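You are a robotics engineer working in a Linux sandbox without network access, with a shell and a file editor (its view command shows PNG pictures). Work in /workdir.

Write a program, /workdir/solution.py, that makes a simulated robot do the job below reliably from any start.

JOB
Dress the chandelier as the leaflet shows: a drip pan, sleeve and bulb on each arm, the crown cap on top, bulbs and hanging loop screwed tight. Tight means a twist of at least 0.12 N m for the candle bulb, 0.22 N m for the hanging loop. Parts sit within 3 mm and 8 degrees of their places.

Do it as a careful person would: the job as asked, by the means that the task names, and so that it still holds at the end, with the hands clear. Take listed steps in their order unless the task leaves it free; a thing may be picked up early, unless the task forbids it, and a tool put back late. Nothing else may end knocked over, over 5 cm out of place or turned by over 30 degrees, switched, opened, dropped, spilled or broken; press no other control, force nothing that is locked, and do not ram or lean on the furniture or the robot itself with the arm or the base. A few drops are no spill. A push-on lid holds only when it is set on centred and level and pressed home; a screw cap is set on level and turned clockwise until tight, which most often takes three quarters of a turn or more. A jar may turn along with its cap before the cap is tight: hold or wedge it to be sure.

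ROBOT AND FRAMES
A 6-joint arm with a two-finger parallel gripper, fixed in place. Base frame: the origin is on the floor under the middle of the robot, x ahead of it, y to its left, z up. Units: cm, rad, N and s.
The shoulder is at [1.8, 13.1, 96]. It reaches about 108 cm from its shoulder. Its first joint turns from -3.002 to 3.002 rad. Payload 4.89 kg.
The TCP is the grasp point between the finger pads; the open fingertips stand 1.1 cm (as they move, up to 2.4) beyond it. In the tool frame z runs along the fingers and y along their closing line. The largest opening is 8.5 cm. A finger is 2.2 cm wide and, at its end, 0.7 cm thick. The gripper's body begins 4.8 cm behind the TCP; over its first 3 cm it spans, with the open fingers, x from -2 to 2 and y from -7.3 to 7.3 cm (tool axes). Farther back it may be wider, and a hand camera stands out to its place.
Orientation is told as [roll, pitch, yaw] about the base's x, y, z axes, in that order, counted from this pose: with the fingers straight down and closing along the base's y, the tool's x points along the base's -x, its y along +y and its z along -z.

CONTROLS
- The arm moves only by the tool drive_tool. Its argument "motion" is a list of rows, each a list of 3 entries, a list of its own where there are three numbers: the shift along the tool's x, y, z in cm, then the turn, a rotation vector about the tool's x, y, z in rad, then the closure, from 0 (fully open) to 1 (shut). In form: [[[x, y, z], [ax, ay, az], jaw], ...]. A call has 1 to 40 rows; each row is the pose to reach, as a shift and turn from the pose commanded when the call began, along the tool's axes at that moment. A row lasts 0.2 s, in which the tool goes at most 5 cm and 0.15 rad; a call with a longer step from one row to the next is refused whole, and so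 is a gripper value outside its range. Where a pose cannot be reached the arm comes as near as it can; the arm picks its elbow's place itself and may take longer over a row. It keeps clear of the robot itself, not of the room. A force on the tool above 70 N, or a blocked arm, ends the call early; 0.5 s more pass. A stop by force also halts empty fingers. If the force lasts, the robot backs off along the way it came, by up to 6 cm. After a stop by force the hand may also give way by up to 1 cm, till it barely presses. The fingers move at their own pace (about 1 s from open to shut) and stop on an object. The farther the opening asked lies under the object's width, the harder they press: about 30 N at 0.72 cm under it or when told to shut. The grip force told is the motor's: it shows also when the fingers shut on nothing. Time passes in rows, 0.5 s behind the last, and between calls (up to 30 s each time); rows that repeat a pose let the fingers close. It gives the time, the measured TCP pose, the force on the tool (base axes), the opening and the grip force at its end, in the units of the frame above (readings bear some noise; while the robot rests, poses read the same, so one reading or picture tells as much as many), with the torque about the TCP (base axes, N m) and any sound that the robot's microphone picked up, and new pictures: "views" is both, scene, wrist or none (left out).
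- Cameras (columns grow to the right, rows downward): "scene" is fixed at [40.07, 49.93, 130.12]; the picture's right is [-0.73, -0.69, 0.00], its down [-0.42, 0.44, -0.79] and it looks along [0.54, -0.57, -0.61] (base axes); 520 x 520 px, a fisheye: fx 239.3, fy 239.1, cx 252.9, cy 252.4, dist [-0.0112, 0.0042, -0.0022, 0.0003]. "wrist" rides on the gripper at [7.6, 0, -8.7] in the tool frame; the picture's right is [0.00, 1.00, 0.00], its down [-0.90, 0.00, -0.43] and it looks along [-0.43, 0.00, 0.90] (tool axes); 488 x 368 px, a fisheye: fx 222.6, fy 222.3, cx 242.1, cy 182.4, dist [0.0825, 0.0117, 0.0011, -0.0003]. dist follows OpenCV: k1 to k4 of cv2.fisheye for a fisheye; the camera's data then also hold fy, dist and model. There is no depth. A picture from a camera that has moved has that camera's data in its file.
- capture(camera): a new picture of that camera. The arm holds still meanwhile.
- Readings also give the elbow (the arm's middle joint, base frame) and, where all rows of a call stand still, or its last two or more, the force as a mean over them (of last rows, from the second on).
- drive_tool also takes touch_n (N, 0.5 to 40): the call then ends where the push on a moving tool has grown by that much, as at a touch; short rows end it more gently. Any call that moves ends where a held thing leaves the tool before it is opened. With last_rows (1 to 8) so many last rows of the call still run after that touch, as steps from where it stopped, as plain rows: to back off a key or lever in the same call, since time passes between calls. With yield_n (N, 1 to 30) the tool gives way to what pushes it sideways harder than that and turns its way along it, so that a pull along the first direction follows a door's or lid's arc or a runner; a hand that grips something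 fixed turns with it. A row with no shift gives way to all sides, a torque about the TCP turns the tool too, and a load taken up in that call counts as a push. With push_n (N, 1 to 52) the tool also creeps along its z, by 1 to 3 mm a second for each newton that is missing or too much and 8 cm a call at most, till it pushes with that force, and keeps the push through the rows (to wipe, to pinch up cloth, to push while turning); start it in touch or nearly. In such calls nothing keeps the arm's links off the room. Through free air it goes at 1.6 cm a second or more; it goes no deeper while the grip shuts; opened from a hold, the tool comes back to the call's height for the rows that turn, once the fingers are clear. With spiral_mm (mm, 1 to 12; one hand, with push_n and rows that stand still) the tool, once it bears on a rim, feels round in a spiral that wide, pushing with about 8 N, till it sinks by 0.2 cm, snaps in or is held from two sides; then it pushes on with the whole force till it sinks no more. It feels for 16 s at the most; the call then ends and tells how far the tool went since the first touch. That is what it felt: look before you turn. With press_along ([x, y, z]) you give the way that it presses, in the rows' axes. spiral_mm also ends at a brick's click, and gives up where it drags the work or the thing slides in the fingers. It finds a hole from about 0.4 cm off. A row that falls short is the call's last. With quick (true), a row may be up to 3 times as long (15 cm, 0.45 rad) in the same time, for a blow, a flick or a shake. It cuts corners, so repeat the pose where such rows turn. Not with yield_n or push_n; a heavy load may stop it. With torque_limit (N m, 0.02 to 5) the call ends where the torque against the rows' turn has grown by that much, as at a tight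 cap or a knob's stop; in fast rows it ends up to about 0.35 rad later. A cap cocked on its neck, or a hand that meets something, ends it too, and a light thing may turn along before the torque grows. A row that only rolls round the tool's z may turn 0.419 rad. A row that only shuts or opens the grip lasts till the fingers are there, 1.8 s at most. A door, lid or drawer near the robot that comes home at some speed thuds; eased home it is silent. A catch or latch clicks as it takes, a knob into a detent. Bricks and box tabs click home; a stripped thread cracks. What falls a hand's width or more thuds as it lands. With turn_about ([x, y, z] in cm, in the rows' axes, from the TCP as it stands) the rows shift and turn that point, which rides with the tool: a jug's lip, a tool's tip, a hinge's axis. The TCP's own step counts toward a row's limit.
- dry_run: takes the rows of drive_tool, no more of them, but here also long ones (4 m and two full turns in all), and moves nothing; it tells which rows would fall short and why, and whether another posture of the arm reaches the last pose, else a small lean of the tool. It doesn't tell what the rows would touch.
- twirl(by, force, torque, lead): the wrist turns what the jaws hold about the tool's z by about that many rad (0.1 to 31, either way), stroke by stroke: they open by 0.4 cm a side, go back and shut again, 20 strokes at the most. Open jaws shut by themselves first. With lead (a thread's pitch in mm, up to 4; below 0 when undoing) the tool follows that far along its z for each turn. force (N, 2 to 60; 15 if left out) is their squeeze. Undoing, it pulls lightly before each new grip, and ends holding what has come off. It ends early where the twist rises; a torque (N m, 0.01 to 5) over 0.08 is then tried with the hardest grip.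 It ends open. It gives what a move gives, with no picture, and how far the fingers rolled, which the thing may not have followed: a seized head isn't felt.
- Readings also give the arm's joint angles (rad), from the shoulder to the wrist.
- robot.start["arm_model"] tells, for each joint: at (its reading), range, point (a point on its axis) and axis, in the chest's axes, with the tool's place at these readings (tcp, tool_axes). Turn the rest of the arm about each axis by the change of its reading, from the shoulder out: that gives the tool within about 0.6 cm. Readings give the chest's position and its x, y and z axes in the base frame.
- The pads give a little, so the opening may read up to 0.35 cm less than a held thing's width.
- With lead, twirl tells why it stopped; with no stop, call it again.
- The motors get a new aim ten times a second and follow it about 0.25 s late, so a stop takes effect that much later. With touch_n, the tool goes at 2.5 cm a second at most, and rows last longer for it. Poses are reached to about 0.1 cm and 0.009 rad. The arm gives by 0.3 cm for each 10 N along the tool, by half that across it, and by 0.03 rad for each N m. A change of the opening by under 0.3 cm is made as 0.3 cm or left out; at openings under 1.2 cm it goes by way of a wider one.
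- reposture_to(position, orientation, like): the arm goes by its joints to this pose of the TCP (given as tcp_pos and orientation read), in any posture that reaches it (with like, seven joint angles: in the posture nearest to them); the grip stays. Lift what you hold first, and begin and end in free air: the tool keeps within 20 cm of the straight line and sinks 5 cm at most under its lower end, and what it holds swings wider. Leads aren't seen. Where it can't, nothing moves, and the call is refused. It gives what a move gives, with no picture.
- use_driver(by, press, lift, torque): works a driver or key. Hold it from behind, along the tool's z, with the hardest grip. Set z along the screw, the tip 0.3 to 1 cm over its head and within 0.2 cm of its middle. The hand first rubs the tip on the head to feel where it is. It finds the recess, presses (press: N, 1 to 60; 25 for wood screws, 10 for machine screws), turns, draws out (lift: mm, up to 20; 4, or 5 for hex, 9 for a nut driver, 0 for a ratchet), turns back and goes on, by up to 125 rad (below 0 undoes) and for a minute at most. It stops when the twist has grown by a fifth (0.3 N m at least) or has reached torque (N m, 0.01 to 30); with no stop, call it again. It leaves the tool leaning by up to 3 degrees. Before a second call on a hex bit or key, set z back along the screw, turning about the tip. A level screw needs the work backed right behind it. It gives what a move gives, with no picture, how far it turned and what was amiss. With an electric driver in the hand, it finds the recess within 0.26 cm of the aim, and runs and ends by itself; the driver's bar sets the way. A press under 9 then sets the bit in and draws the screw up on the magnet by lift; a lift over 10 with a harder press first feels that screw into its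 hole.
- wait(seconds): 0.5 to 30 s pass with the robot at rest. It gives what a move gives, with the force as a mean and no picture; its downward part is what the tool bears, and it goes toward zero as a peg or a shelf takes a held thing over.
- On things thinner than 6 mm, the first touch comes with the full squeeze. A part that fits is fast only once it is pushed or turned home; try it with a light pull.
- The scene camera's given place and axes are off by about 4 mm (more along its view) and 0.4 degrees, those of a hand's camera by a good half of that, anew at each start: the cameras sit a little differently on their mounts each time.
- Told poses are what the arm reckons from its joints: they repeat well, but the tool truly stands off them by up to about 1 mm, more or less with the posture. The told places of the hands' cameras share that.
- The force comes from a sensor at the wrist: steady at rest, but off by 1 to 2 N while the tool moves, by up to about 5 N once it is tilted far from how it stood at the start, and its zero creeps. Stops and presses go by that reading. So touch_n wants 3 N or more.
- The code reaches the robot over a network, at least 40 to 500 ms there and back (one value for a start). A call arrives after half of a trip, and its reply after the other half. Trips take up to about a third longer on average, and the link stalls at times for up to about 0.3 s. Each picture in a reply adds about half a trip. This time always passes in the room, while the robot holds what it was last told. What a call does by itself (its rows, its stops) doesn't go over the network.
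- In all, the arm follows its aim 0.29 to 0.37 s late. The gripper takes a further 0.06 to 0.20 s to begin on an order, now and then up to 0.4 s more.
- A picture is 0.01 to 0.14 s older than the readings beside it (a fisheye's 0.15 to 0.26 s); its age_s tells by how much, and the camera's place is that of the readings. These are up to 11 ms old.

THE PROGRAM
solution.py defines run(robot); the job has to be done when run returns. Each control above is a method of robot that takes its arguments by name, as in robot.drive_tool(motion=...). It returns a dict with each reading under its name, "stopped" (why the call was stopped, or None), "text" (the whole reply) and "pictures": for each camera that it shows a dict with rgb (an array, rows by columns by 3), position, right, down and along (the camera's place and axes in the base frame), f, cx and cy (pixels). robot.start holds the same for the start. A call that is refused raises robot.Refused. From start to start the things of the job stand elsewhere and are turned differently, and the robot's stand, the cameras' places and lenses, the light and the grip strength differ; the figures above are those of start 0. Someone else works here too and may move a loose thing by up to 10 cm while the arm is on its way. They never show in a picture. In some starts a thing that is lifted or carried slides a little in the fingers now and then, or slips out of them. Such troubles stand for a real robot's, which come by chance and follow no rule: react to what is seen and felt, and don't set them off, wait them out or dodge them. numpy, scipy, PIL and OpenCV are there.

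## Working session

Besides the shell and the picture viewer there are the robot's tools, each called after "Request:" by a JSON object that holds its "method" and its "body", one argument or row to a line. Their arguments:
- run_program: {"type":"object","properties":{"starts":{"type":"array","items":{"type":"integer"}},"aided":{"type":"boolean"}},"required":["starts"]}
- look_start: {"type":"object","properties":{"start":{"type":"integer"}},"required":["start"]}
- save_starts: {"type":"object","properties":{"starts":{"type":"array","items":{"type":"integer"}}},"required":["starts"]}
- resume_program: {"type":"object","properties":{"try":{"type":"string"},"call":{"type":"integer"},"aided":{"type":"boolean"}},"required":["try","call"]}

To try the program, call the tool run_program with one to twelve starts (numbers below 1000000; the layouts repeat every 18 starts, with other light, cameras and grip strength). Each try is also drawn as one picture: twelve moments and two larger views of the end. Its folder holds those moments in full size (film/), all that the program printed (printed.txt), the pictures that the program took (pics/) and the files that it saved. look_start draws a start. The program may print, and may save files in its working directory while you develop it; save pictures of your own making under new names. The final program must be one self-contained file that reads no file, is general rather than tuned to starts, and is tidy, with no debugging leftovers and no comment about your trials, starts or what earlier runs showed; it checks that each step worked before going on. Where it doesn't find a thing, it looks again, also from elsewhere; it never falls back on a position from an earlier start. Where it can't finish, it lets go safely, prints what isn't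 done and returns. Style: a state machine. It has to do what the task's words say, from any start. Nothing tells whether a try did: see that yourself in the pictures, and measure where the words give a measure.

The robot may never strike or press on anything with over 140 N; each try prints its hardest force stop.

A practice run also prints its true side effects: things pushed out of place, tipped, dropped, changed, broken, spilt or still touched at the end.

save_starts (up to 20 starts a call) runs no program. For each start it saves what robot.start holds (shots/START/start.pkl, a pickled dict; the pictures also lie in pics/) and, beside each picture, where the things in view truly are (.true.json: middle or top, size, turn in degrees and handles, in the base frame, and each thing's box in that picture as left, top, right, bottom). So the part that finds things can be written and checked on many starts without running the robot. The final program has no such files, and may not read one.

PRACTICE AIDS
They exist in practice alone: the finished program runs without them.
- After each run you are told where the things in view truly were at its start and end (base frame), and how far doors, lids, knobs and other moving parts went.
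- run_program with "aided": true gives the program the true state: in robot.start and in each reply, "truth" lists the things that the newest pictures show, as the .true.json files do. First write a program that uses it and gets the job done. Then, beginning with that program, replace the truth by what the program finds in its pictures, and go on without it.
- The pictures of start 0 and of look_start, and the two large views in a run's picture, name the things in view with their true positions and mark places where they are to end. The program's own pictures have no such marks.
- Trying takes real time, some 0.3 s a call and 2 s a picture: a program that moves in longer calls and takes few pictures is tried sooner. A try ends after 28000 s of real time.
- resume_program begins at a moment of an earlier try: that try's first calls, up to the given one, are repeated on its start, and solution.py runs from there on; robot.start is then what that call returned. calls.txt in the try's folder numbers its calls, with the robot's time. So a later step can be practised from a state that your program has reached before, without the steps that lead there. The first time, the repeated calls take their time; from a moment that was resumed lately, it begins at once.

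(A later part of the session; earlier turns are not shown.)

```bash
cd /workdir/dev; ls -la . src; cat src/10_head.py src/20_hand.py src/30_shapes.py
```

```text
.:
total 15916
drwxr-xr-x 3 agent agent    4096 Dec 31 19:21 .
drwxr-xr-x 8 agent agent    4096 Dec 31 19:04 ..
-rw-r--r-- 1 agent agent    3624 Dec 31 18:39 base.py
-rw-r--r-- 1 agent agent    3693 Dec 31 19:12 bundle.py
-rw-r--r-- 1 agent agent    1513 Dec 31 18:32 cam.py
-rw-r--r-- 1 agent agent    2108 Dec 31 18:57 e1.py
-rw-r--r-- 1 agent agent    1908 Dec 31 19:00 e_survey.py
-rw-r--r-- 1 agent agent    3153 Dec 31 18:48 kin.py
-rw-r--r-- 1 agent agent    2140 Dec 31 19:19 lib.py
-rw-r--r-- 1 agent agent 2228057 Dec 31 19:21 m.png
-rw-r--r-- 1 agent agent 2043618 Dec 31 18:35 m2.png
-rw-r--r-- 1 agent agent     852 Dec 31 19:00 mock0.py
-rw-r--r-- 1 agent agent     838 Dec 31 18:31 mont.py
-rw-r--r-- 1 agent agent     747 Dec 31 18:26 sheet.py
-rw-r--r-- 1 agent agent 3246559 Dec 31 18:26 sheet_scene0.png
-rw-r--r-- 1 agent agent 3491839 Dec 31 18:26 sheet_scene1.png
-rw-r--r-- 1 agent agent 2509761 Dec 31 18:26 sheet_wrist0.png
-rw-r--r-- 1 agent agent 2654247 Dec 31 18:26 sheet_wrist1.png
-rw-r--r-- 1 agent agent     426 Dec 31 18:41 shots.py
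drwxr-xr-x 2 agent agent    4096 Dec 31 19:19 src
-rw-r--r-- 1 agent agent    1440 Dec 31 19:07 st1.py
-rw-r--r-- 1 agent agent   10398 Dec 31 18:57 survey_prog.py
-rw-r--r-- 1 agent agent     973 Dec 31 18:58 t.py
-rw-r--r-- 1 agent agent     659 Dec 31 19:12 t1.py
-rw-r--r-- 1 agent agent     892 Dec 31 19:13 t2.py
-rw-r--r-- 1 agent agent     986 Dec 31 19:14 t3.py
-rw-r--r-- 1 agent agent     918 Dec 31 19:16 t4.py
-rw-r--r-- 1 agent agent     719 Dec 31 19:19 t5.py
-rw-r--r-- 1 agent agent     888 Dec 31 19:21 t6.py
-rw-r--r-- 1 agent agent     561 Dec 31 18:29 truth.py
-rw-r--r-- 1 agent agent     316 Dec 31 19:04 v1.py

src:
total 56
drwxr-xr-x 2 agent agent  4096 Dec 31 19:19 .
drwxr-xr-x 3 agent agent  4096 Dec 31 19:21 ..
-rw-r--r-- 1 agent agent  6461 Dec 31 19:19 10_head.py
-rw-r--r-- 1 agent agent  1115 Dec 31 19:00 20_hand.py
-rw-r--r-- 1 agent agent  5905 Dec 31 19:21 30_shapes.py
-rw-r--r-- 1 agent agent 12368 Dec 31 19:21 40_view.py
-rw-r--r-- 1 agent agent  6774 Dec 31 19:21 50_world.py
-rw-r--r-- 1 agent agent  2273 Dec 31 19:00 60_arm.py
"""Dresses a four-light chandelier: drip pans, sleeves, bulbs, crown cap, hanging loop, in the leaflet's order.

The wrist camera surveys the table and calibrates itself on the chandelier. Each part is then measured, picked,
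measured again in the hand, put on and checked; bulbs and loop are turned until the wrist feels them tight.
Lengths are in cm, angles in rad, all in the base frame unless a name says otherwise.
"""
import itertools
import math
from collections import namedtuple
from dataclasses import dataclass

import cv2
import numpy as np
from scipy.spatial.transform import Rotation

UP = np.array([0., 0., 1.])
TABLE = 74.0


# ---------------------------------------------------------------- geometry

def unit(v):
    return v / np.linalg.norm(v, axis=-1, keepdims=True)


def heading(angle):
    return np.array([math.cos(angle), math.sin(angle), 0.])


def bearing(v):
    return math.atan2(v[1], v[0])


def turn(vector):
    return Rotation.from_rotvec(vector).as_matrix()


def turn_of(matrix):
    return Rotation.from_matrix(matrix).as_rotvec()


def axes(z, x):
    """The frame with this z axis whose x axis is nearest to x."""
    z = unit(np.asarray(z, float))
    x = unit(x - z * (x @ z))
    return np.column_stack([x, np.cross(z, x), z])


def shortest_turn(a, b):
    """The rotation that takes direction a to direction b."""
    normal = np.cross(a, b)
    sine = np.linalg.norm(normal)
    return turn(normal / max(sine, 1e-9) * math.atan2(sine, a @ b))


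def hand_axes(azimuth, tilt=0.):
    """Tool axes with the jaws closing level: the camera looks toward azimuth, and the fingers swing that way by tilt."""
    ahead = heading(azimuth)
    return axes(ahead * math.sin(tilt) - UP * math.cos(tilt), -ahead * math.cos(tilt) - UP * math.sin(tilt))


class Pose(namedtuple('Pose', 'p R')):
    """A place p and axes R (as columns)."""

    def __mul__(self, other):
        return Pose(self.p + self.R @ other.p, self.R @ other.R)

    def inverse(self):
        return Pose(-self.R.T @ self.p, self.R.T)

    def apply(self, points):
        return points @ self.R.T + self.p

    def moved(self, shift):
        return Pose(self.p + shift, self.R)

    def turned(self, rotation, about):
        return Pose(about + rotation @ (self.p - about), rotation @ self.R)

    def blend(self, other, share):
        return Pose(self.p + share * (other.p - self.p), self.R @ turn(share * turn_of(self.R.T @ other.R)))

    def gap(self, other):
        """Distance and angle to another pose."""
        return np.linalg.norm(other.p - self.p), np.linalg.norm(turn_of(self.R.T @ other.R))


def along(poses, step, angle):
    """The straight legs between poses, cut into pieces no longer than step and angle; without the first pose."""
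    cut = []
    for a, b in zip(poses, poses[1:]):
        distance, swing = a.gap(b)
        n = max(1, math.ceil(distance / step), math.ceil(swing / angle))
        cut += [a.blend(b, i / n) for i in range(1, n)] + [b]
    return cut


class Kinematics:
    """Closed-form model of the six-joint arm, sized from the robot's own description."""
    LIVE = [0, 1, 3, 4, 5, 6]

    def __init__(self, start):
        model = start['arm_model']
        point, axis = np.array(model['point'])[self.LIVE], np.array(model['axis'])[self.LIVE]
        self.low, self.high = np.array(model['range'])[self.LIVE].T
        self.origin = np.array(start['chest position']) + point[0]

        def across(v):
            return np.linalg.norm(v - axis[1] * (v @ axis[1]))
        wrist = point[4] + axis[4] * ((point[5] - point[4]) @ axis[4])
        self.upper, self.fore = across(point[2] - point[1]), across(point[3] - point[2])
        self.side = (wrist - point[0]) @ axis[1]
        self.link = across(wrist - point[3])
        self.hand = np.linalg.norm(np.array(model['tcp']) - wrist)

    def chain(self, q):
        """For joint angles (n, 6): TCP, tool axes, and the arm's links as pairs of end points (n, 4, 2, 3)."""
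        zero = np.zeros(len(q))
        out = np.stack([np.cos(q[:, 0]), np.sin(q[:, 0]), zero], 1)
        side = np.stack([-out[:, 1], out[:, 0], zero], 1)

        def lean(a):
            return out * np.sin(a)[:, None] + UP * np.cos(a)[:, None]
        pitch = q[:, 1] + q[:, 2] - q[:, 3]
        elbow = self.origin + self.upper * lean(q[:, 1])
        end = elbow + self.fore * lean(q[:, 1] + q[:, 2])
        link = lean(pitch + np.pi / 2)
        knee = end + self.side * side
        wrist = knee + self.link * link
        z = lean(pitch + np.pi) * np.sin(q[:, 4:5]) + side * np.cos(q[:, 4:5])
        x = -link * np.cos(q[:, 5:]) - np.cross(z, link) * np.sin(q[:, 5:])
        links = np.array([[elbow, end], [end - 2 * side, knee], [knee - 2 * link, wrist], [wrist - 2 * z, wrist + 12 * z]])
        return wrist + self.hand * z, np.stack([x, np.cross(z, x), z], 2), links.transpose(2, 0, 1, 3)

    def solve(self, poses):
        """Joint angles (n, 6) for poses, and how far (rad) each stays from limits and singular postures."""
        p, R = np.array([a.p for a in poses]), np.array([a.R for a in poses])
        x, z = R[:, :, 0], R[:, :, 2]
        w = p - self.hand * z - self.origin
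        flat = np.maximum(np.hypot(w[:, 0], w[:, 1]), self.side + 1e-6)
        q1 = np.arctan2(w[:, 1], w[:, 0]) - np.arcsin(self.side / flat)
        out = np.stack([np.cos(q1), np.sin(q1), 0 * q1], 1)
        q5 = np.arccos(np.clip(z[:, 1] * out[:, 0] - z[:, 0] * out[:, 1], -1, 1))
        pitch = np.arctan2(-(z * out).sum(1), -z[:, 2])
        link = out * np.cos(pitch)[:, None] - UP * np.sin(pitch)[:, None]
        q6 = np.arctan2(-(x * np.cross(z, link)).sum(1), -(x * link).sum(1))
        w = w - self.link * link
        r, h = (w * out).sum(1), w[:, 2]
        bend = (r * r + h * h - self.upper ** 2 - self.fore ** 2) / (2 * self.upper * self.fore)
        q3 = np.arccos(np.clip(bend, -1, 1))
        q2 = np.arctan2(r, h) - np.arctan2(self.fore * np.sin(q3), self.upper + self.fore * np.cos(q3))
        q = np.stack([q1, q2, q3, q2 + q3 - pitch, q5, q6], 1)
        slack = np.minimum(q - self.low, self.high - q).min(1) - .04
        return q, np.minimum.reduce([slack, q3 - .25, 2.55 - q3, q5 - .35, np.pi - .35 - q5])

    def outward(self, point):
        """The azimuth in which the arm points when the hand is over this point."""
        w = point[:2] - self.origin[:2]
        return bearing(w) - math.asin(min(1., self.side / np.linalg.norm(w)))


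# ---------------------------------------------------------------- the hand

OPEN = 8.5
PAD = 1.1           # half the width of a finger pad


def fingertip(opening):
    """How far the fingertips stand beyond the TCP; the linkage pushes them out as it closes."""
    return math.sqrt(5.71 ** 2 - (opening / 2 - .54) ** 2) - 3.19


def hand_boxes(opening):
    """Boxes (n, 2, 3: low and high corner) that enclose the gripper and its camera, in the tool frame."""
    h, tip = opening / 2, fingertip(opening)
    wide = 6.4 + .12 * opening
    finger = [[(-PAD, h, tip - 1.6), (PAD, h + .8, tip)],
              [(-1.3, h, tip - 4.2), (1.3, h + 1.45, tip - 1.6)],
              [(-2, h, -4.8), (2, h + 3.2, tip - 4)],
              [(-2, h, -4.8), (2, (h + 3.2 + wide) / 2, -3.1)]]
    mirrored = [[(a[0], -b[1], a[2]), (b[0], -a[1], b[2])] for a, b in finger]
    body = [[(-2, -wide, -9.9), (2, wide, -4.8)],
            [(-5.9, -2.2, -12.8), (3.3, 2.2, -6.4)],
            [(3.3, -1., -13.2), (7., 1., -10.5)],
            [(6.3, -1.6, -12.2), (10.2, 1.6, -8.2)]]
    return np.array(finger + mirrored + body)


# ---------------------------------------------------------------- the things

def lathe(*profile, at=(0, 0)):
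    """Points on the surface of revolution with these (radius, height) corners."""
    a = np.linspace(0, 2 * np.pi, 40, endpoint=False)
    return np.vstack([np.column_stack([at[0] + r * np.cos(a), at[1] + r * np.sin(a), 0 * a + z]) for r, z in profile])


def corners(low, high):
    return np.array(list(itertools.product(*zip(low, high))), float)


def hoop(radius, z, size, n):
    """Spheres (rows of x, y, z, radius) round a level circle."""
    return np.array([[*(radius * heading(2 * np.pi * i / n))[:2], z, size] for i in range(n)])


def beads(*path):
    """Overlapping spheres along a path of (x, y, z, radius)."""
    path = np.array(path, float)
    return np.vstack([np.linspace(a, b, 2 + int(np.linalg.norm((b - a)[:3]) / min(a[3], b[3])), endpoint=False)
                      for a, b in zip(path, path[1:])] + [path[-1:]])


def slab(length, width, top, size):
    """Spheres that fill a plate up to its top."""
    x, y = (np.linspace(size * .8 - s / 2, s / 2 - size * .8, round(s / size / 1.3)) for s in (length, width))
    return np.array([[a, b, top - size * .85, size] for a in x for b in y])


def placed(pose, spheres):
    return np.column_stack([pose.apply(spheres[:, :3]), spheres[:, 3]])


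def fourfold(spheres):
    return np.vstack([placed(Pose(np.zeros(3), turn(UP * i * np.pi / 2)), spheres) for i in range(4)])


# A shape has convex pieces, each with its colour, for its outline; spheres for clearance; and its ways of resting.
# A part's own z is its axis, and its origin is the end that goes on first.
@dataclass(eq=False)
class Shape:
    name: str
    pieces: list
    spheres: np.ndarray
    rests: list


UPRIGHT = Pose(np.zeros(3), np.eye(3))


def lying(middle, height, droop=0.):
    """Resting along x, with the axis at this height at its middle."""
    R = turn([0, np.pi / 2 + droop, 0]) @ turn(UP * np.pi / 2)
    return Pose(UP * height - R @ (UP * middle), R)


GLASS = [(.9, 2.2), (1.42, 3.3), (1.68, 4.3), (1.74, 5.15), (1.66, 6.1), (1.42, 7.2), (.92, 8.5), (.28, 9.6), (.1, 9.7)]
RING = placed(Pose(UP * 3.9, turn([np.pi / 2, 0, 0])), hoop(1.695, 0, .385, 32))
BALL = np.array([heading(i * 2.4) * math.sqrt(1 - z * z) + UP * z for i, z in enumerate(np.linspace(-1, 1, 60))])

PAN = Shape('drip pan', [('bronze', lathe((1.2, 0), (2.8, .88), (2.8, 1.55)))],
            np.vstack([hoop(2.4, 1.2, .45, 24), hoop(1.6, .55, .5, 14)]), [UPRIGHT])
SLEEVE = Shape('candle sleeve', [('pale', lathe((1.26, 0), (1.26, 7.12)))],
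               np.vstack([beads((0, 0, 1.2, 1.28), (0, 0, 5.9, 1.28)), hoop(.9, 6.8, .38, 10), hoop(.9, .3, .38, 10)]),
               [UPRIGHT, lying(3.55, 1.2)])
BULB = Shape('candle bulb', [('white', lathe(*GLASS)), ('white', lathe((.85, 1.5), (.9, 2.3))),
                             ('pale', lathe((.25, 0), (.53, .4), (.53, 1.6)))],
             beads((0, 0, .5, .58), (0, 0, 1.3, .6), (0, 0, 2.2, 1.05), (0, 0, 3.5, 1.45), (0, 0, 5.15, 1.75),
                   (0, 0, 7, 1.42), (0, 0, 8.4, .92), (0, 0, 9.3, .42)), [lying(4.85, 1.73)])
CAP = Shape('crown cap', [('bronze', lathe((2.36, 0), (2.36, .9), (.9, 1.5)))],
            np.vstack([hoop(1.98, .48, .47, 20), hoop(1.1, .9, .55, 10)]), [UPRIGHT])
LOOP = Shape('hanging loop', [('pale', lathe((1.4, 0), (1.4, .9), (1.15, 1.55), (.7, 2.2))),
                              ('pale', (RING[:, None, :3] + .385 * BALL).reshape(-1, 3))],
             np.vstack([RING, hoop(.97, .45, .47, 10), [[0, 0, 1.15, 1.2]]]), [lying(3., 1., .227)])
ORDER = [PAN] * 4 + [SLEEVE] * 4 + [BULB] * 4 + [CAP, LOOP]

SOCKET_RADIUS, SOCKET_TOP, STUD_TOP = 14., 15.88, 25.92
SOCKET = Shape('socket', [('dark', lathe((.9, 8.78), (.9, SOCKET_TOP)))],
               beads((0, 0, 9.4, .95), (0, 0, SOCKET_TOP - .45, .95)), [])
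STUD = Shape('stud', [('brass', lathe((.47, 23.3), (.47, STUD_TOP)))], beads((0, 0, 23.5, .5), (0, 0, STUD_TOP - .4, .5)), [])
SOCKETS = Shape('sockets', [('dark', SOCKET.pieces[0][1] + SOCKET_RADIUS * heading(i * np.pi / 2)) for i in range(4)],
                fourfold(SOCKET.spheres + (SOCKET_RADIUS, 0, 0, 0)), [UPRIGHT])
DIAGONAL = Pose(np.zeros(3), turn(UP * np.pi / 4))
ARM = [(2.4, 6), (3.4, 7), (4.65, 7.3), (5.7, 6.5), (8.2, 3.7), (9.5, 2.75), (11, 2.35), (12.5, 2.9), (13.4, 4.2), (14, 6.3), (14, 8)]
WIRE = [(7.4, 4.9), (6.5, 7.85), (5.9, 11.1), (5.4, 18.1), (4.9, 20.4), (3.75, 21.7), (2.3, 22.1)]
BRANCH = np.vstack([beads(*((r, 0, z, .48) for r, z in ARM)), beads(*((r, 0, z, .45) for r, z in WIRE)),
                    hoop(.8, 8.4, .45, 8) + (SOCKET_RADIUS, 0, 0, 0)])
STEM = np.vstack([beads((0, 0, 1, 1.7), (0, 0, 6, 2.1)), hoop(2, 7.4, .7, 14), beads((0, 0, 8, .9), (0, 0, 21, .9)),
                  hoop(1.3, 22.5, .85, 10), hoop(1.3, 21.6, .85, 10)])
CHANDELIER = Shape('chandelier', SOCKETS.pieces + STUD.pieces + [('dark', DIAGONAL.apply(corners((-6, -6, 0), (6, 6, .6))))],
                   np.vstack([SOCKETS.spheres, STUD.spheres, fourfold(BRANCH), STEM, placed(DIAGONAL, slab(12, 12, .85, .6))]),
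                   [UPRIGHT])

BLOCK = Shape('bulb block', [('wood', corners((-14, -3, 0), (14, 3, 2.6)))],
              np.vstack([slab(28, 6, 2.6, .65), slab(28, 6, 1.4, .65)]), [UPRIGHT])
BOARD = Shape('peg board', [('wood', corners((-14, -3, 0), (14, 3, 1.2)))],
              np.vstack([slab(28, 6, 1.2, .65)] + [[[x, 0, 2.1, .75]] for x in (-11, -3.65, 3.65, 11)]), [UPRIGHT])
LEANING = Pose(np.array([0, 9.1, 12.7]), turn([.947, 0, 0]))
LEAFLET = Shape('leaflet', [('white', LEANING.apply(corners((-20.9, -15.6, -.1), (20.9, 15.6, 0)))),
                            ('white', corners((-20.9, 0, 0), (20.9, 18.2, .1)))],
                np.vstack([placed(LEANING, slab(42.4, 31.8, .4, 1.4)), beads((-20, 2, 0, 1.3), (-20, 17.5, 0, 1.3)),
                           beads((20, 2, 0, 1.3), (20, 17.5, 0, 1.3))]), [UPRIGHT])
```

```bash
cd /workdir/dev; cat src/40_view.py
```

```text
# ---------------------------------------------------------------- seeing

# Colours as (brightness, its spread, blueness, its spread), in log ratios to the table's blue.
COLOURS = {'table': (-.1, .4, 0., .085), 'dark': (-.95, .27, -.28, .12), 'bronze': (-.1, .28, -.53, .055),
           'pale': (.12, .25, -.39, .055), 'white': (.62, .17, -.32, .09), 'wood': (.15, .3, -.76, .08),
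           'brass': (0., .4, -1.25, .25)}
# How a colour's outline shows, going outward: as weights of lighter, darker, bluer and less blue.
CONTRAST = {'dark': (1, 0, 0, 0), 'white': (0, .6, 1, 0), 'brass': (0, 0, .7, 0), 'wood': (0, 0, 1.2, 0),
            'pale': (.3, .35, 1.6, 1.2), 'bronze': (.3, .3, 1.6, .6)}
ON_TABLE = (1., 1., .005, 1e-4, 1e-4, 1.)

# Match is the share of the visible outline that lies on an edge; seen counts the views by the share that they show.
Fit = namedtuple('Fit', 'pose match seen')


class Edges(namedtuple('Edges', 'points normals offset good seen')):
    """Outline points, their normals in pixels per cm, the offsets and strengths of their edges, and the share in sight."""

    def slope(self, centre, frame):
        """How many pixels each point moves outward for shifts along, and turns about, the axes of frame."""
        return np.hstack([self.normals @ frame, np.cross(self.points - centre, self.normals) @ frame])


class View:
    """One picture with its camera. Pixels that the hand covers are never used."""

    def __init__(self, picture, blue=None, tool=None, opening=OPEN):
        self.told = Pose(np.array(picture['position'], float), axes(picture['along'], np.array(picture['right'], float)))
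        self.camera, self.tool = self.told, tool
        self.focal, self.centre = np.array([picture['f'], picture['fy']]), np.array([picture['cx'], picture['cy']])
        self.lens = np.append(np.array(picture['dist'])[::-1], 1.)
        rgb = picture['rgb'].astype(np.float32) + 4
        smooth = cv2.GaussianBlur(rgb, (0, 0), .9)
        self.blue = self.table_colour(smooth, blue)
        self.rgb = cv2.GaussianBlur(rgb, (0, 0), .6) / self.blue
        ratio = np.log(smooth / self.blue)
        light, tint = ratio.mean(2), ratio[..., 2] - ratio[..., 0]
        odds = np.stack([np.exp(-((light - a) / b) ** 2 / 2 - ((tint - c) / d) ** 2 / 2) for a, b, c, d in COLOURS.values()])
        self.colour = dict(zip(COLOURS, odds / (odds.sum(0) + .002)))
        self.colour.update(other=1 - self.colour['table'], pale=self.colour['pale'] + .7 * self.colour['white'])
        self.free = np.zeros(light.shape, np.uint8)
        cv2.circle(self.free, tuple(int(c) for c in self.centre), int(self.focal[0] * 1.13), 1, -1)
        self.free[:2] = self.free[-2:] = self.free[:, :2] = self.free[:, -2:] = 0
        if tool is not None:
            for low, high in hand_boxes(opening)[:-2]:
                edges = np.linspace(corners(low, high), corners(low, high)[:, None], 6).reshape(-1, 3)
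                cv2.fillConvexPoly(self.free, cv2.convexHull(self.pixels(tool.apply(edges)).astype(np.int32)), 0)
            self.free = cv2.erode(self.free, np.ones((5, 5), np.uint8))

    @staticmethod
    def table_colour(rgb, known):
        red, green, blue = np.moveaxis(rgb[::2, ::2], 2, 0)
        tint = np.log(blue / red)
        bluish = (green > 45) & (green > 1.06 * red) & (tint > .11)
        if known is not None:
            bluish &= abs(tint - math.log(known[2] / known[0])) < .08
        if known is not None and bluish.mean() < .1 or not bluish.any():
            return known if known is not None else np.float32([100, 118, 132])
        return np.median(rgb[::2, ::2][bluish], 0)

    def pixels(self, points):
        local = (points - self.camera.p) @ self.camera.R
        off = np.hypot(local[..., 0], local[..., 1]) + 1e-9
        angle = np.minimum(np.arctan2(off, local[..., 2]), 1.7)
        return local[..., :2] * (angle * np.polyval(self.lens, angle * angle) / off)[..., None] * self.focal + self.centre

    @staticmethod
    def sample(image, pixels):
        return cv2.remap(image, pixels.astype(np.float32), None, cv2.INTER_LINEAR)

    def clear_of(self, spheres):
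        """The mask of usable pixels that show none of these spheres."""
        mask = self.free.copy()
        sizes = 1.1 * spheres[:, 3] * self.focal[0] / np.linalg.norm(spheres[:, :3] - self.camera.p, axis=1) + 1
        for centre, size in zip(np.rint(self.pixels(spheres[:, :3])).astype(int).tolist(), np.rint(sizes).astype(int).tolist()):
            cv2.circle(mask, centre, size, 0, -1)
        return mask

    def outline(self, shape, pose):
        """Points on a shape's outline, about two pixels apart, with their outward normals and their pieces' numbers."""
        eye, found = self.camera.p, []
        for piece in (pose.apply(cloud) for _, cloud in shape.pieces):
            local = (piece - eye) @ axes(piece.mean(0) - eye, np.array([1., .1, .01]))
            start = piece[cv2.convexHull((local[:, :2] / local[:, 2:]).astype(np.float32), returnPoints=False)[:, 0]]
            run = np.roll(start, -1, 0) - start
            normal = np.cross(unit(start + run - eye), unit(start - eye))
            reach = np.append(0, np.cumsum(np.linalg.norm(normal, axis=1)))
            place = np.interp(np.arange(0, reach[-1], max(2 / self.focal[0], reach[-1] / 160)), reach, np.arange(len(reach)))
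            side = place.astype(int)
            found.append((start[side] + run[side] * (place - side)[:, None], unit(normal)[side], unit(normal)))
        points, normals = (np.vstack([f[i] for f in found]) for i in (0, 1))
        owner = np.repeat(np.arange(len(found)), [len(f[0]) for f in found])
        keep = np.ones(len(points), bool)
        for i, (_, _, sides) in enumerate(found):
            keep &= (owner == i) | ((unit(points - eye) @ sides.T).max(1) > 1.5 / self.focal[0])
        return points[keep], normals[keep], owner[keep]

    def edges(self, shape, pose, mask, span):
        """The nearest good edge across a shape's outline, at each point of it that the mask leaves in sight."""
        points, normals, owner = self.outline(shape, pose)
        seen = self.sample(mask, self.pixels(points)[None])[0] > 0
        points, normals, owner = points[seen], normals[seen], owner[seen]
        if not seen.any():
            return Edges(points, normals, np.zeros(0), np.zeros(0), 0.)
        pixel = np.linalg.norm(points - self.camera.p, axis=1, keepdims=True) / self.focal[0]
        steps = np.arange(-math.ceil(2 * span) - 2., math.ceil(2 * span) + 3.)
        profile = self.sample(self.rgb, self.pixels(points[:, None] + steps[:, None] * (normals * pixel)[:, None]))
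        rise = (profile[:, 2:] - profile[:, :-2]) / (profile.mean((1, 2), keepdims=True) + .2)
        light, tint = rise.mean(2), rise[..., 2] - rise[..., 0]
        expected = np.array([CONTRAST[colour] for colour, _ in shape.pieces])[owner]
        strength = (np.maximum([light, -light, tint, -tint], 0) * expected.T[:, :, None]).sum(0)
        before, here, after = strength[:, :-2], strength[:, 1:-1], strength[:, 2:]
        offset = steps[2:-2] + np.clip((after - before) / (2 * np.maximum(2 * here - before - after, 1e-6)), -.5, .5)
        good = np.where((here >= before) & (here >= after), np.clip(here / .2 - .15, 0, 1), 0)
        best = np.arange(len(points)), (good * np.exp(-(offset / span) ** 2 / 2)).argmax(1)
        return Edges(points, normals / pixel, offset[best], good[best], seen.mean())


def settle(found, slopes, span, spread, change):
    """One robust least-squares step of some parameters toward the edges found, and how well the edges then match."""
    slope, prior = np.vstack(slopes), np.diag(np.array(spread, float) ** -2)
    offset, good = np.concatenate([e.offset for e in found]), np.concatenate([e.good for e in found])
    step = np.zeros(len(change))
    for _ in range(3):
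        weighted = slope.T * (good / (1 + ((offset - slope @ step) * 1.6 / span) ** 2) ** 2 / span ** 2)
        step = np.linalg.solve(weighted @ slope + prior, weighted @ offset - prior @ change)
    return change + step, (good * np.exp(-(offset - slope @ step) ** 2 / 2)).sum() / (len(good) + 4)


def fit(shape, pose, views, masks=None, spread=ON_TABLE, frame=np.eye(3), spans=(4, 3, 2, 1.5, 1, 1)):
    """Moves a shape until its outline lies on the edges in the views.

    Spread is how far the pose may be off, as three shifts and three turns along the axes of frame."""
    middle, first, change = shape.spheres[:, :3].mean(0), pose, np.zeros(6)
    for span in spans:
        found = [view.edges(shape, pose, mask, span) for view, mask in zip(views, masks or [v.free for v in views])]
        change, match = settle(found, [e.slope(pose.apply(middle), frame) for e in found], span, spread, change)
        pose = first.turned(turn(frame @ change[3:]), first.apply(middle)).moved(frame @ change[:3])
    return Fit(pose, match, sum(e.seen for e in found))


def calibrate(pose, views):
    """Fits the chandelier and the camera's true seat on the hand together. Gives the fit and that seat."""
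    first, change = pose, np.zeros(12)
    for span in (4, 3, 3, 2, 2, 1.5, 1, 1, 1):
        found = [view.edges(CHANDELIER, pose, view.free, span) for view in views]
        slopes = [np.hstack([e.slope(pose.p, np.eye(3)), -e.slope(*view.camera)]) for e, view in zip(found, views)]
        change, match = settle(found, slopes, span, (1, 1, 1e-4, 1e-6, 1e-6, .1, .1, .1, .2, .0015, .0015, .0015), change)
        pose, seat = Pose(first.p + change[:3], turn(change[3:6]) @ first.R), Pose(change[6:9], turn(change[9:]))
        for view in views:
            view.camera = view.told * seat
    return Fit(pose, match, sum(e.seen for e in found)), seat


class Plan:
    """What the views show at a given height, laid out on a level grid and averaged."""

    def __init__(self, views, masks, low, high, cell):
        self.views, self.masks, self.low, self.cell = views, masks, np.array(low[:2]), cell
        self.grid = np.stack(np.meshgrid(*(np.arange(a, b, cell) for a, b in zip(low[:2], high[:2])), [0.]), -1)[:, :, 0]
        self.maps = {}

    def layer(self, z, colour):
        """The mean share of a colour in each cell at height z; nearer views count more, and unseen cells get little."""
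        if z not in self.maps:
            points = (self.grid + UP * z).astype(np.float32)
            pixels = [view.pixels(points).astype(np.float32) for view in self.views]
            self.maps[z] = pixels, [View.sample(mask, at) * np.minimum(45 ** 2 / ((points - view.camera.p) ** 2).sum(2), 2)
                                    for view, mask, at in zip(self.views, self.masks, pixels)]
        pixels, weights = self.maps[z]
        share = sum(View.sample(view.colour[colour], at) * w for view, at, w in zip(self.views, pixels, weights))
        return ((share + .015) / (sum(weights) + .1)).astype(np.float32)

    def search(self, shape, rest, z, yaws, floor, count, inside=None, colour=None):
        """The best places for a resting shape, as poses, judged by its footprint at height z above the table."""
        spheres = placed(rest, shape.spheres)
        spheres = spheres[abs(spheres[:, 2] - z) < spheres[:, 3] + 1]
        n = int((np.linalg.norm(spheres[:, :2], axis=1) + spheres[:, 3]).max() / self.cell + 1.2 / self.cell)
        cells = np.stack(np.meshgrid(*[np.arange(-n, n + 1) * self.cell] * 2), -1)
        gap = (np.linalg.norm(cells[:, :, None] - spheres[:, :2], axis=3) - spheres[:, 3]).min(2).astype(np.float32)
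        share = self.layer(TABLE + z, colour or shape.pieces[0][0])
        scores = []
        for yaw in yaws:
            turned = cv2.warpAffine(gap, cv2.getRotationMatrix2D((n, n), -math.degrees(yaw), 1), gap.shape, borderValue=9)
            body, border = (k.astype(np.float32) / k.sum() for k in (turned < -.05, abs(turned - .7) < .35))
            scores.append(cv2.filter2D(share, -1, body - .8 * border))
        score, which = np.max(scores, 0), np.argmax(scores, 0)
        peaks = (score > floor) & (score >= cv2.dilate(score, np.ones((int(2.4 / self.cell) | 1,) * 2, np.uint8)))
        if inside is not None:
            peaks[peaks] = inside(self.grid[peaks])
        order = np.argsort(-score[peaks])[:count]
        return [Pose(p + UP * TABLE, turn(UP * yaws[i])) * rest for p, i in zip(self.grid[peaks][order], which[peaks][order])]
```

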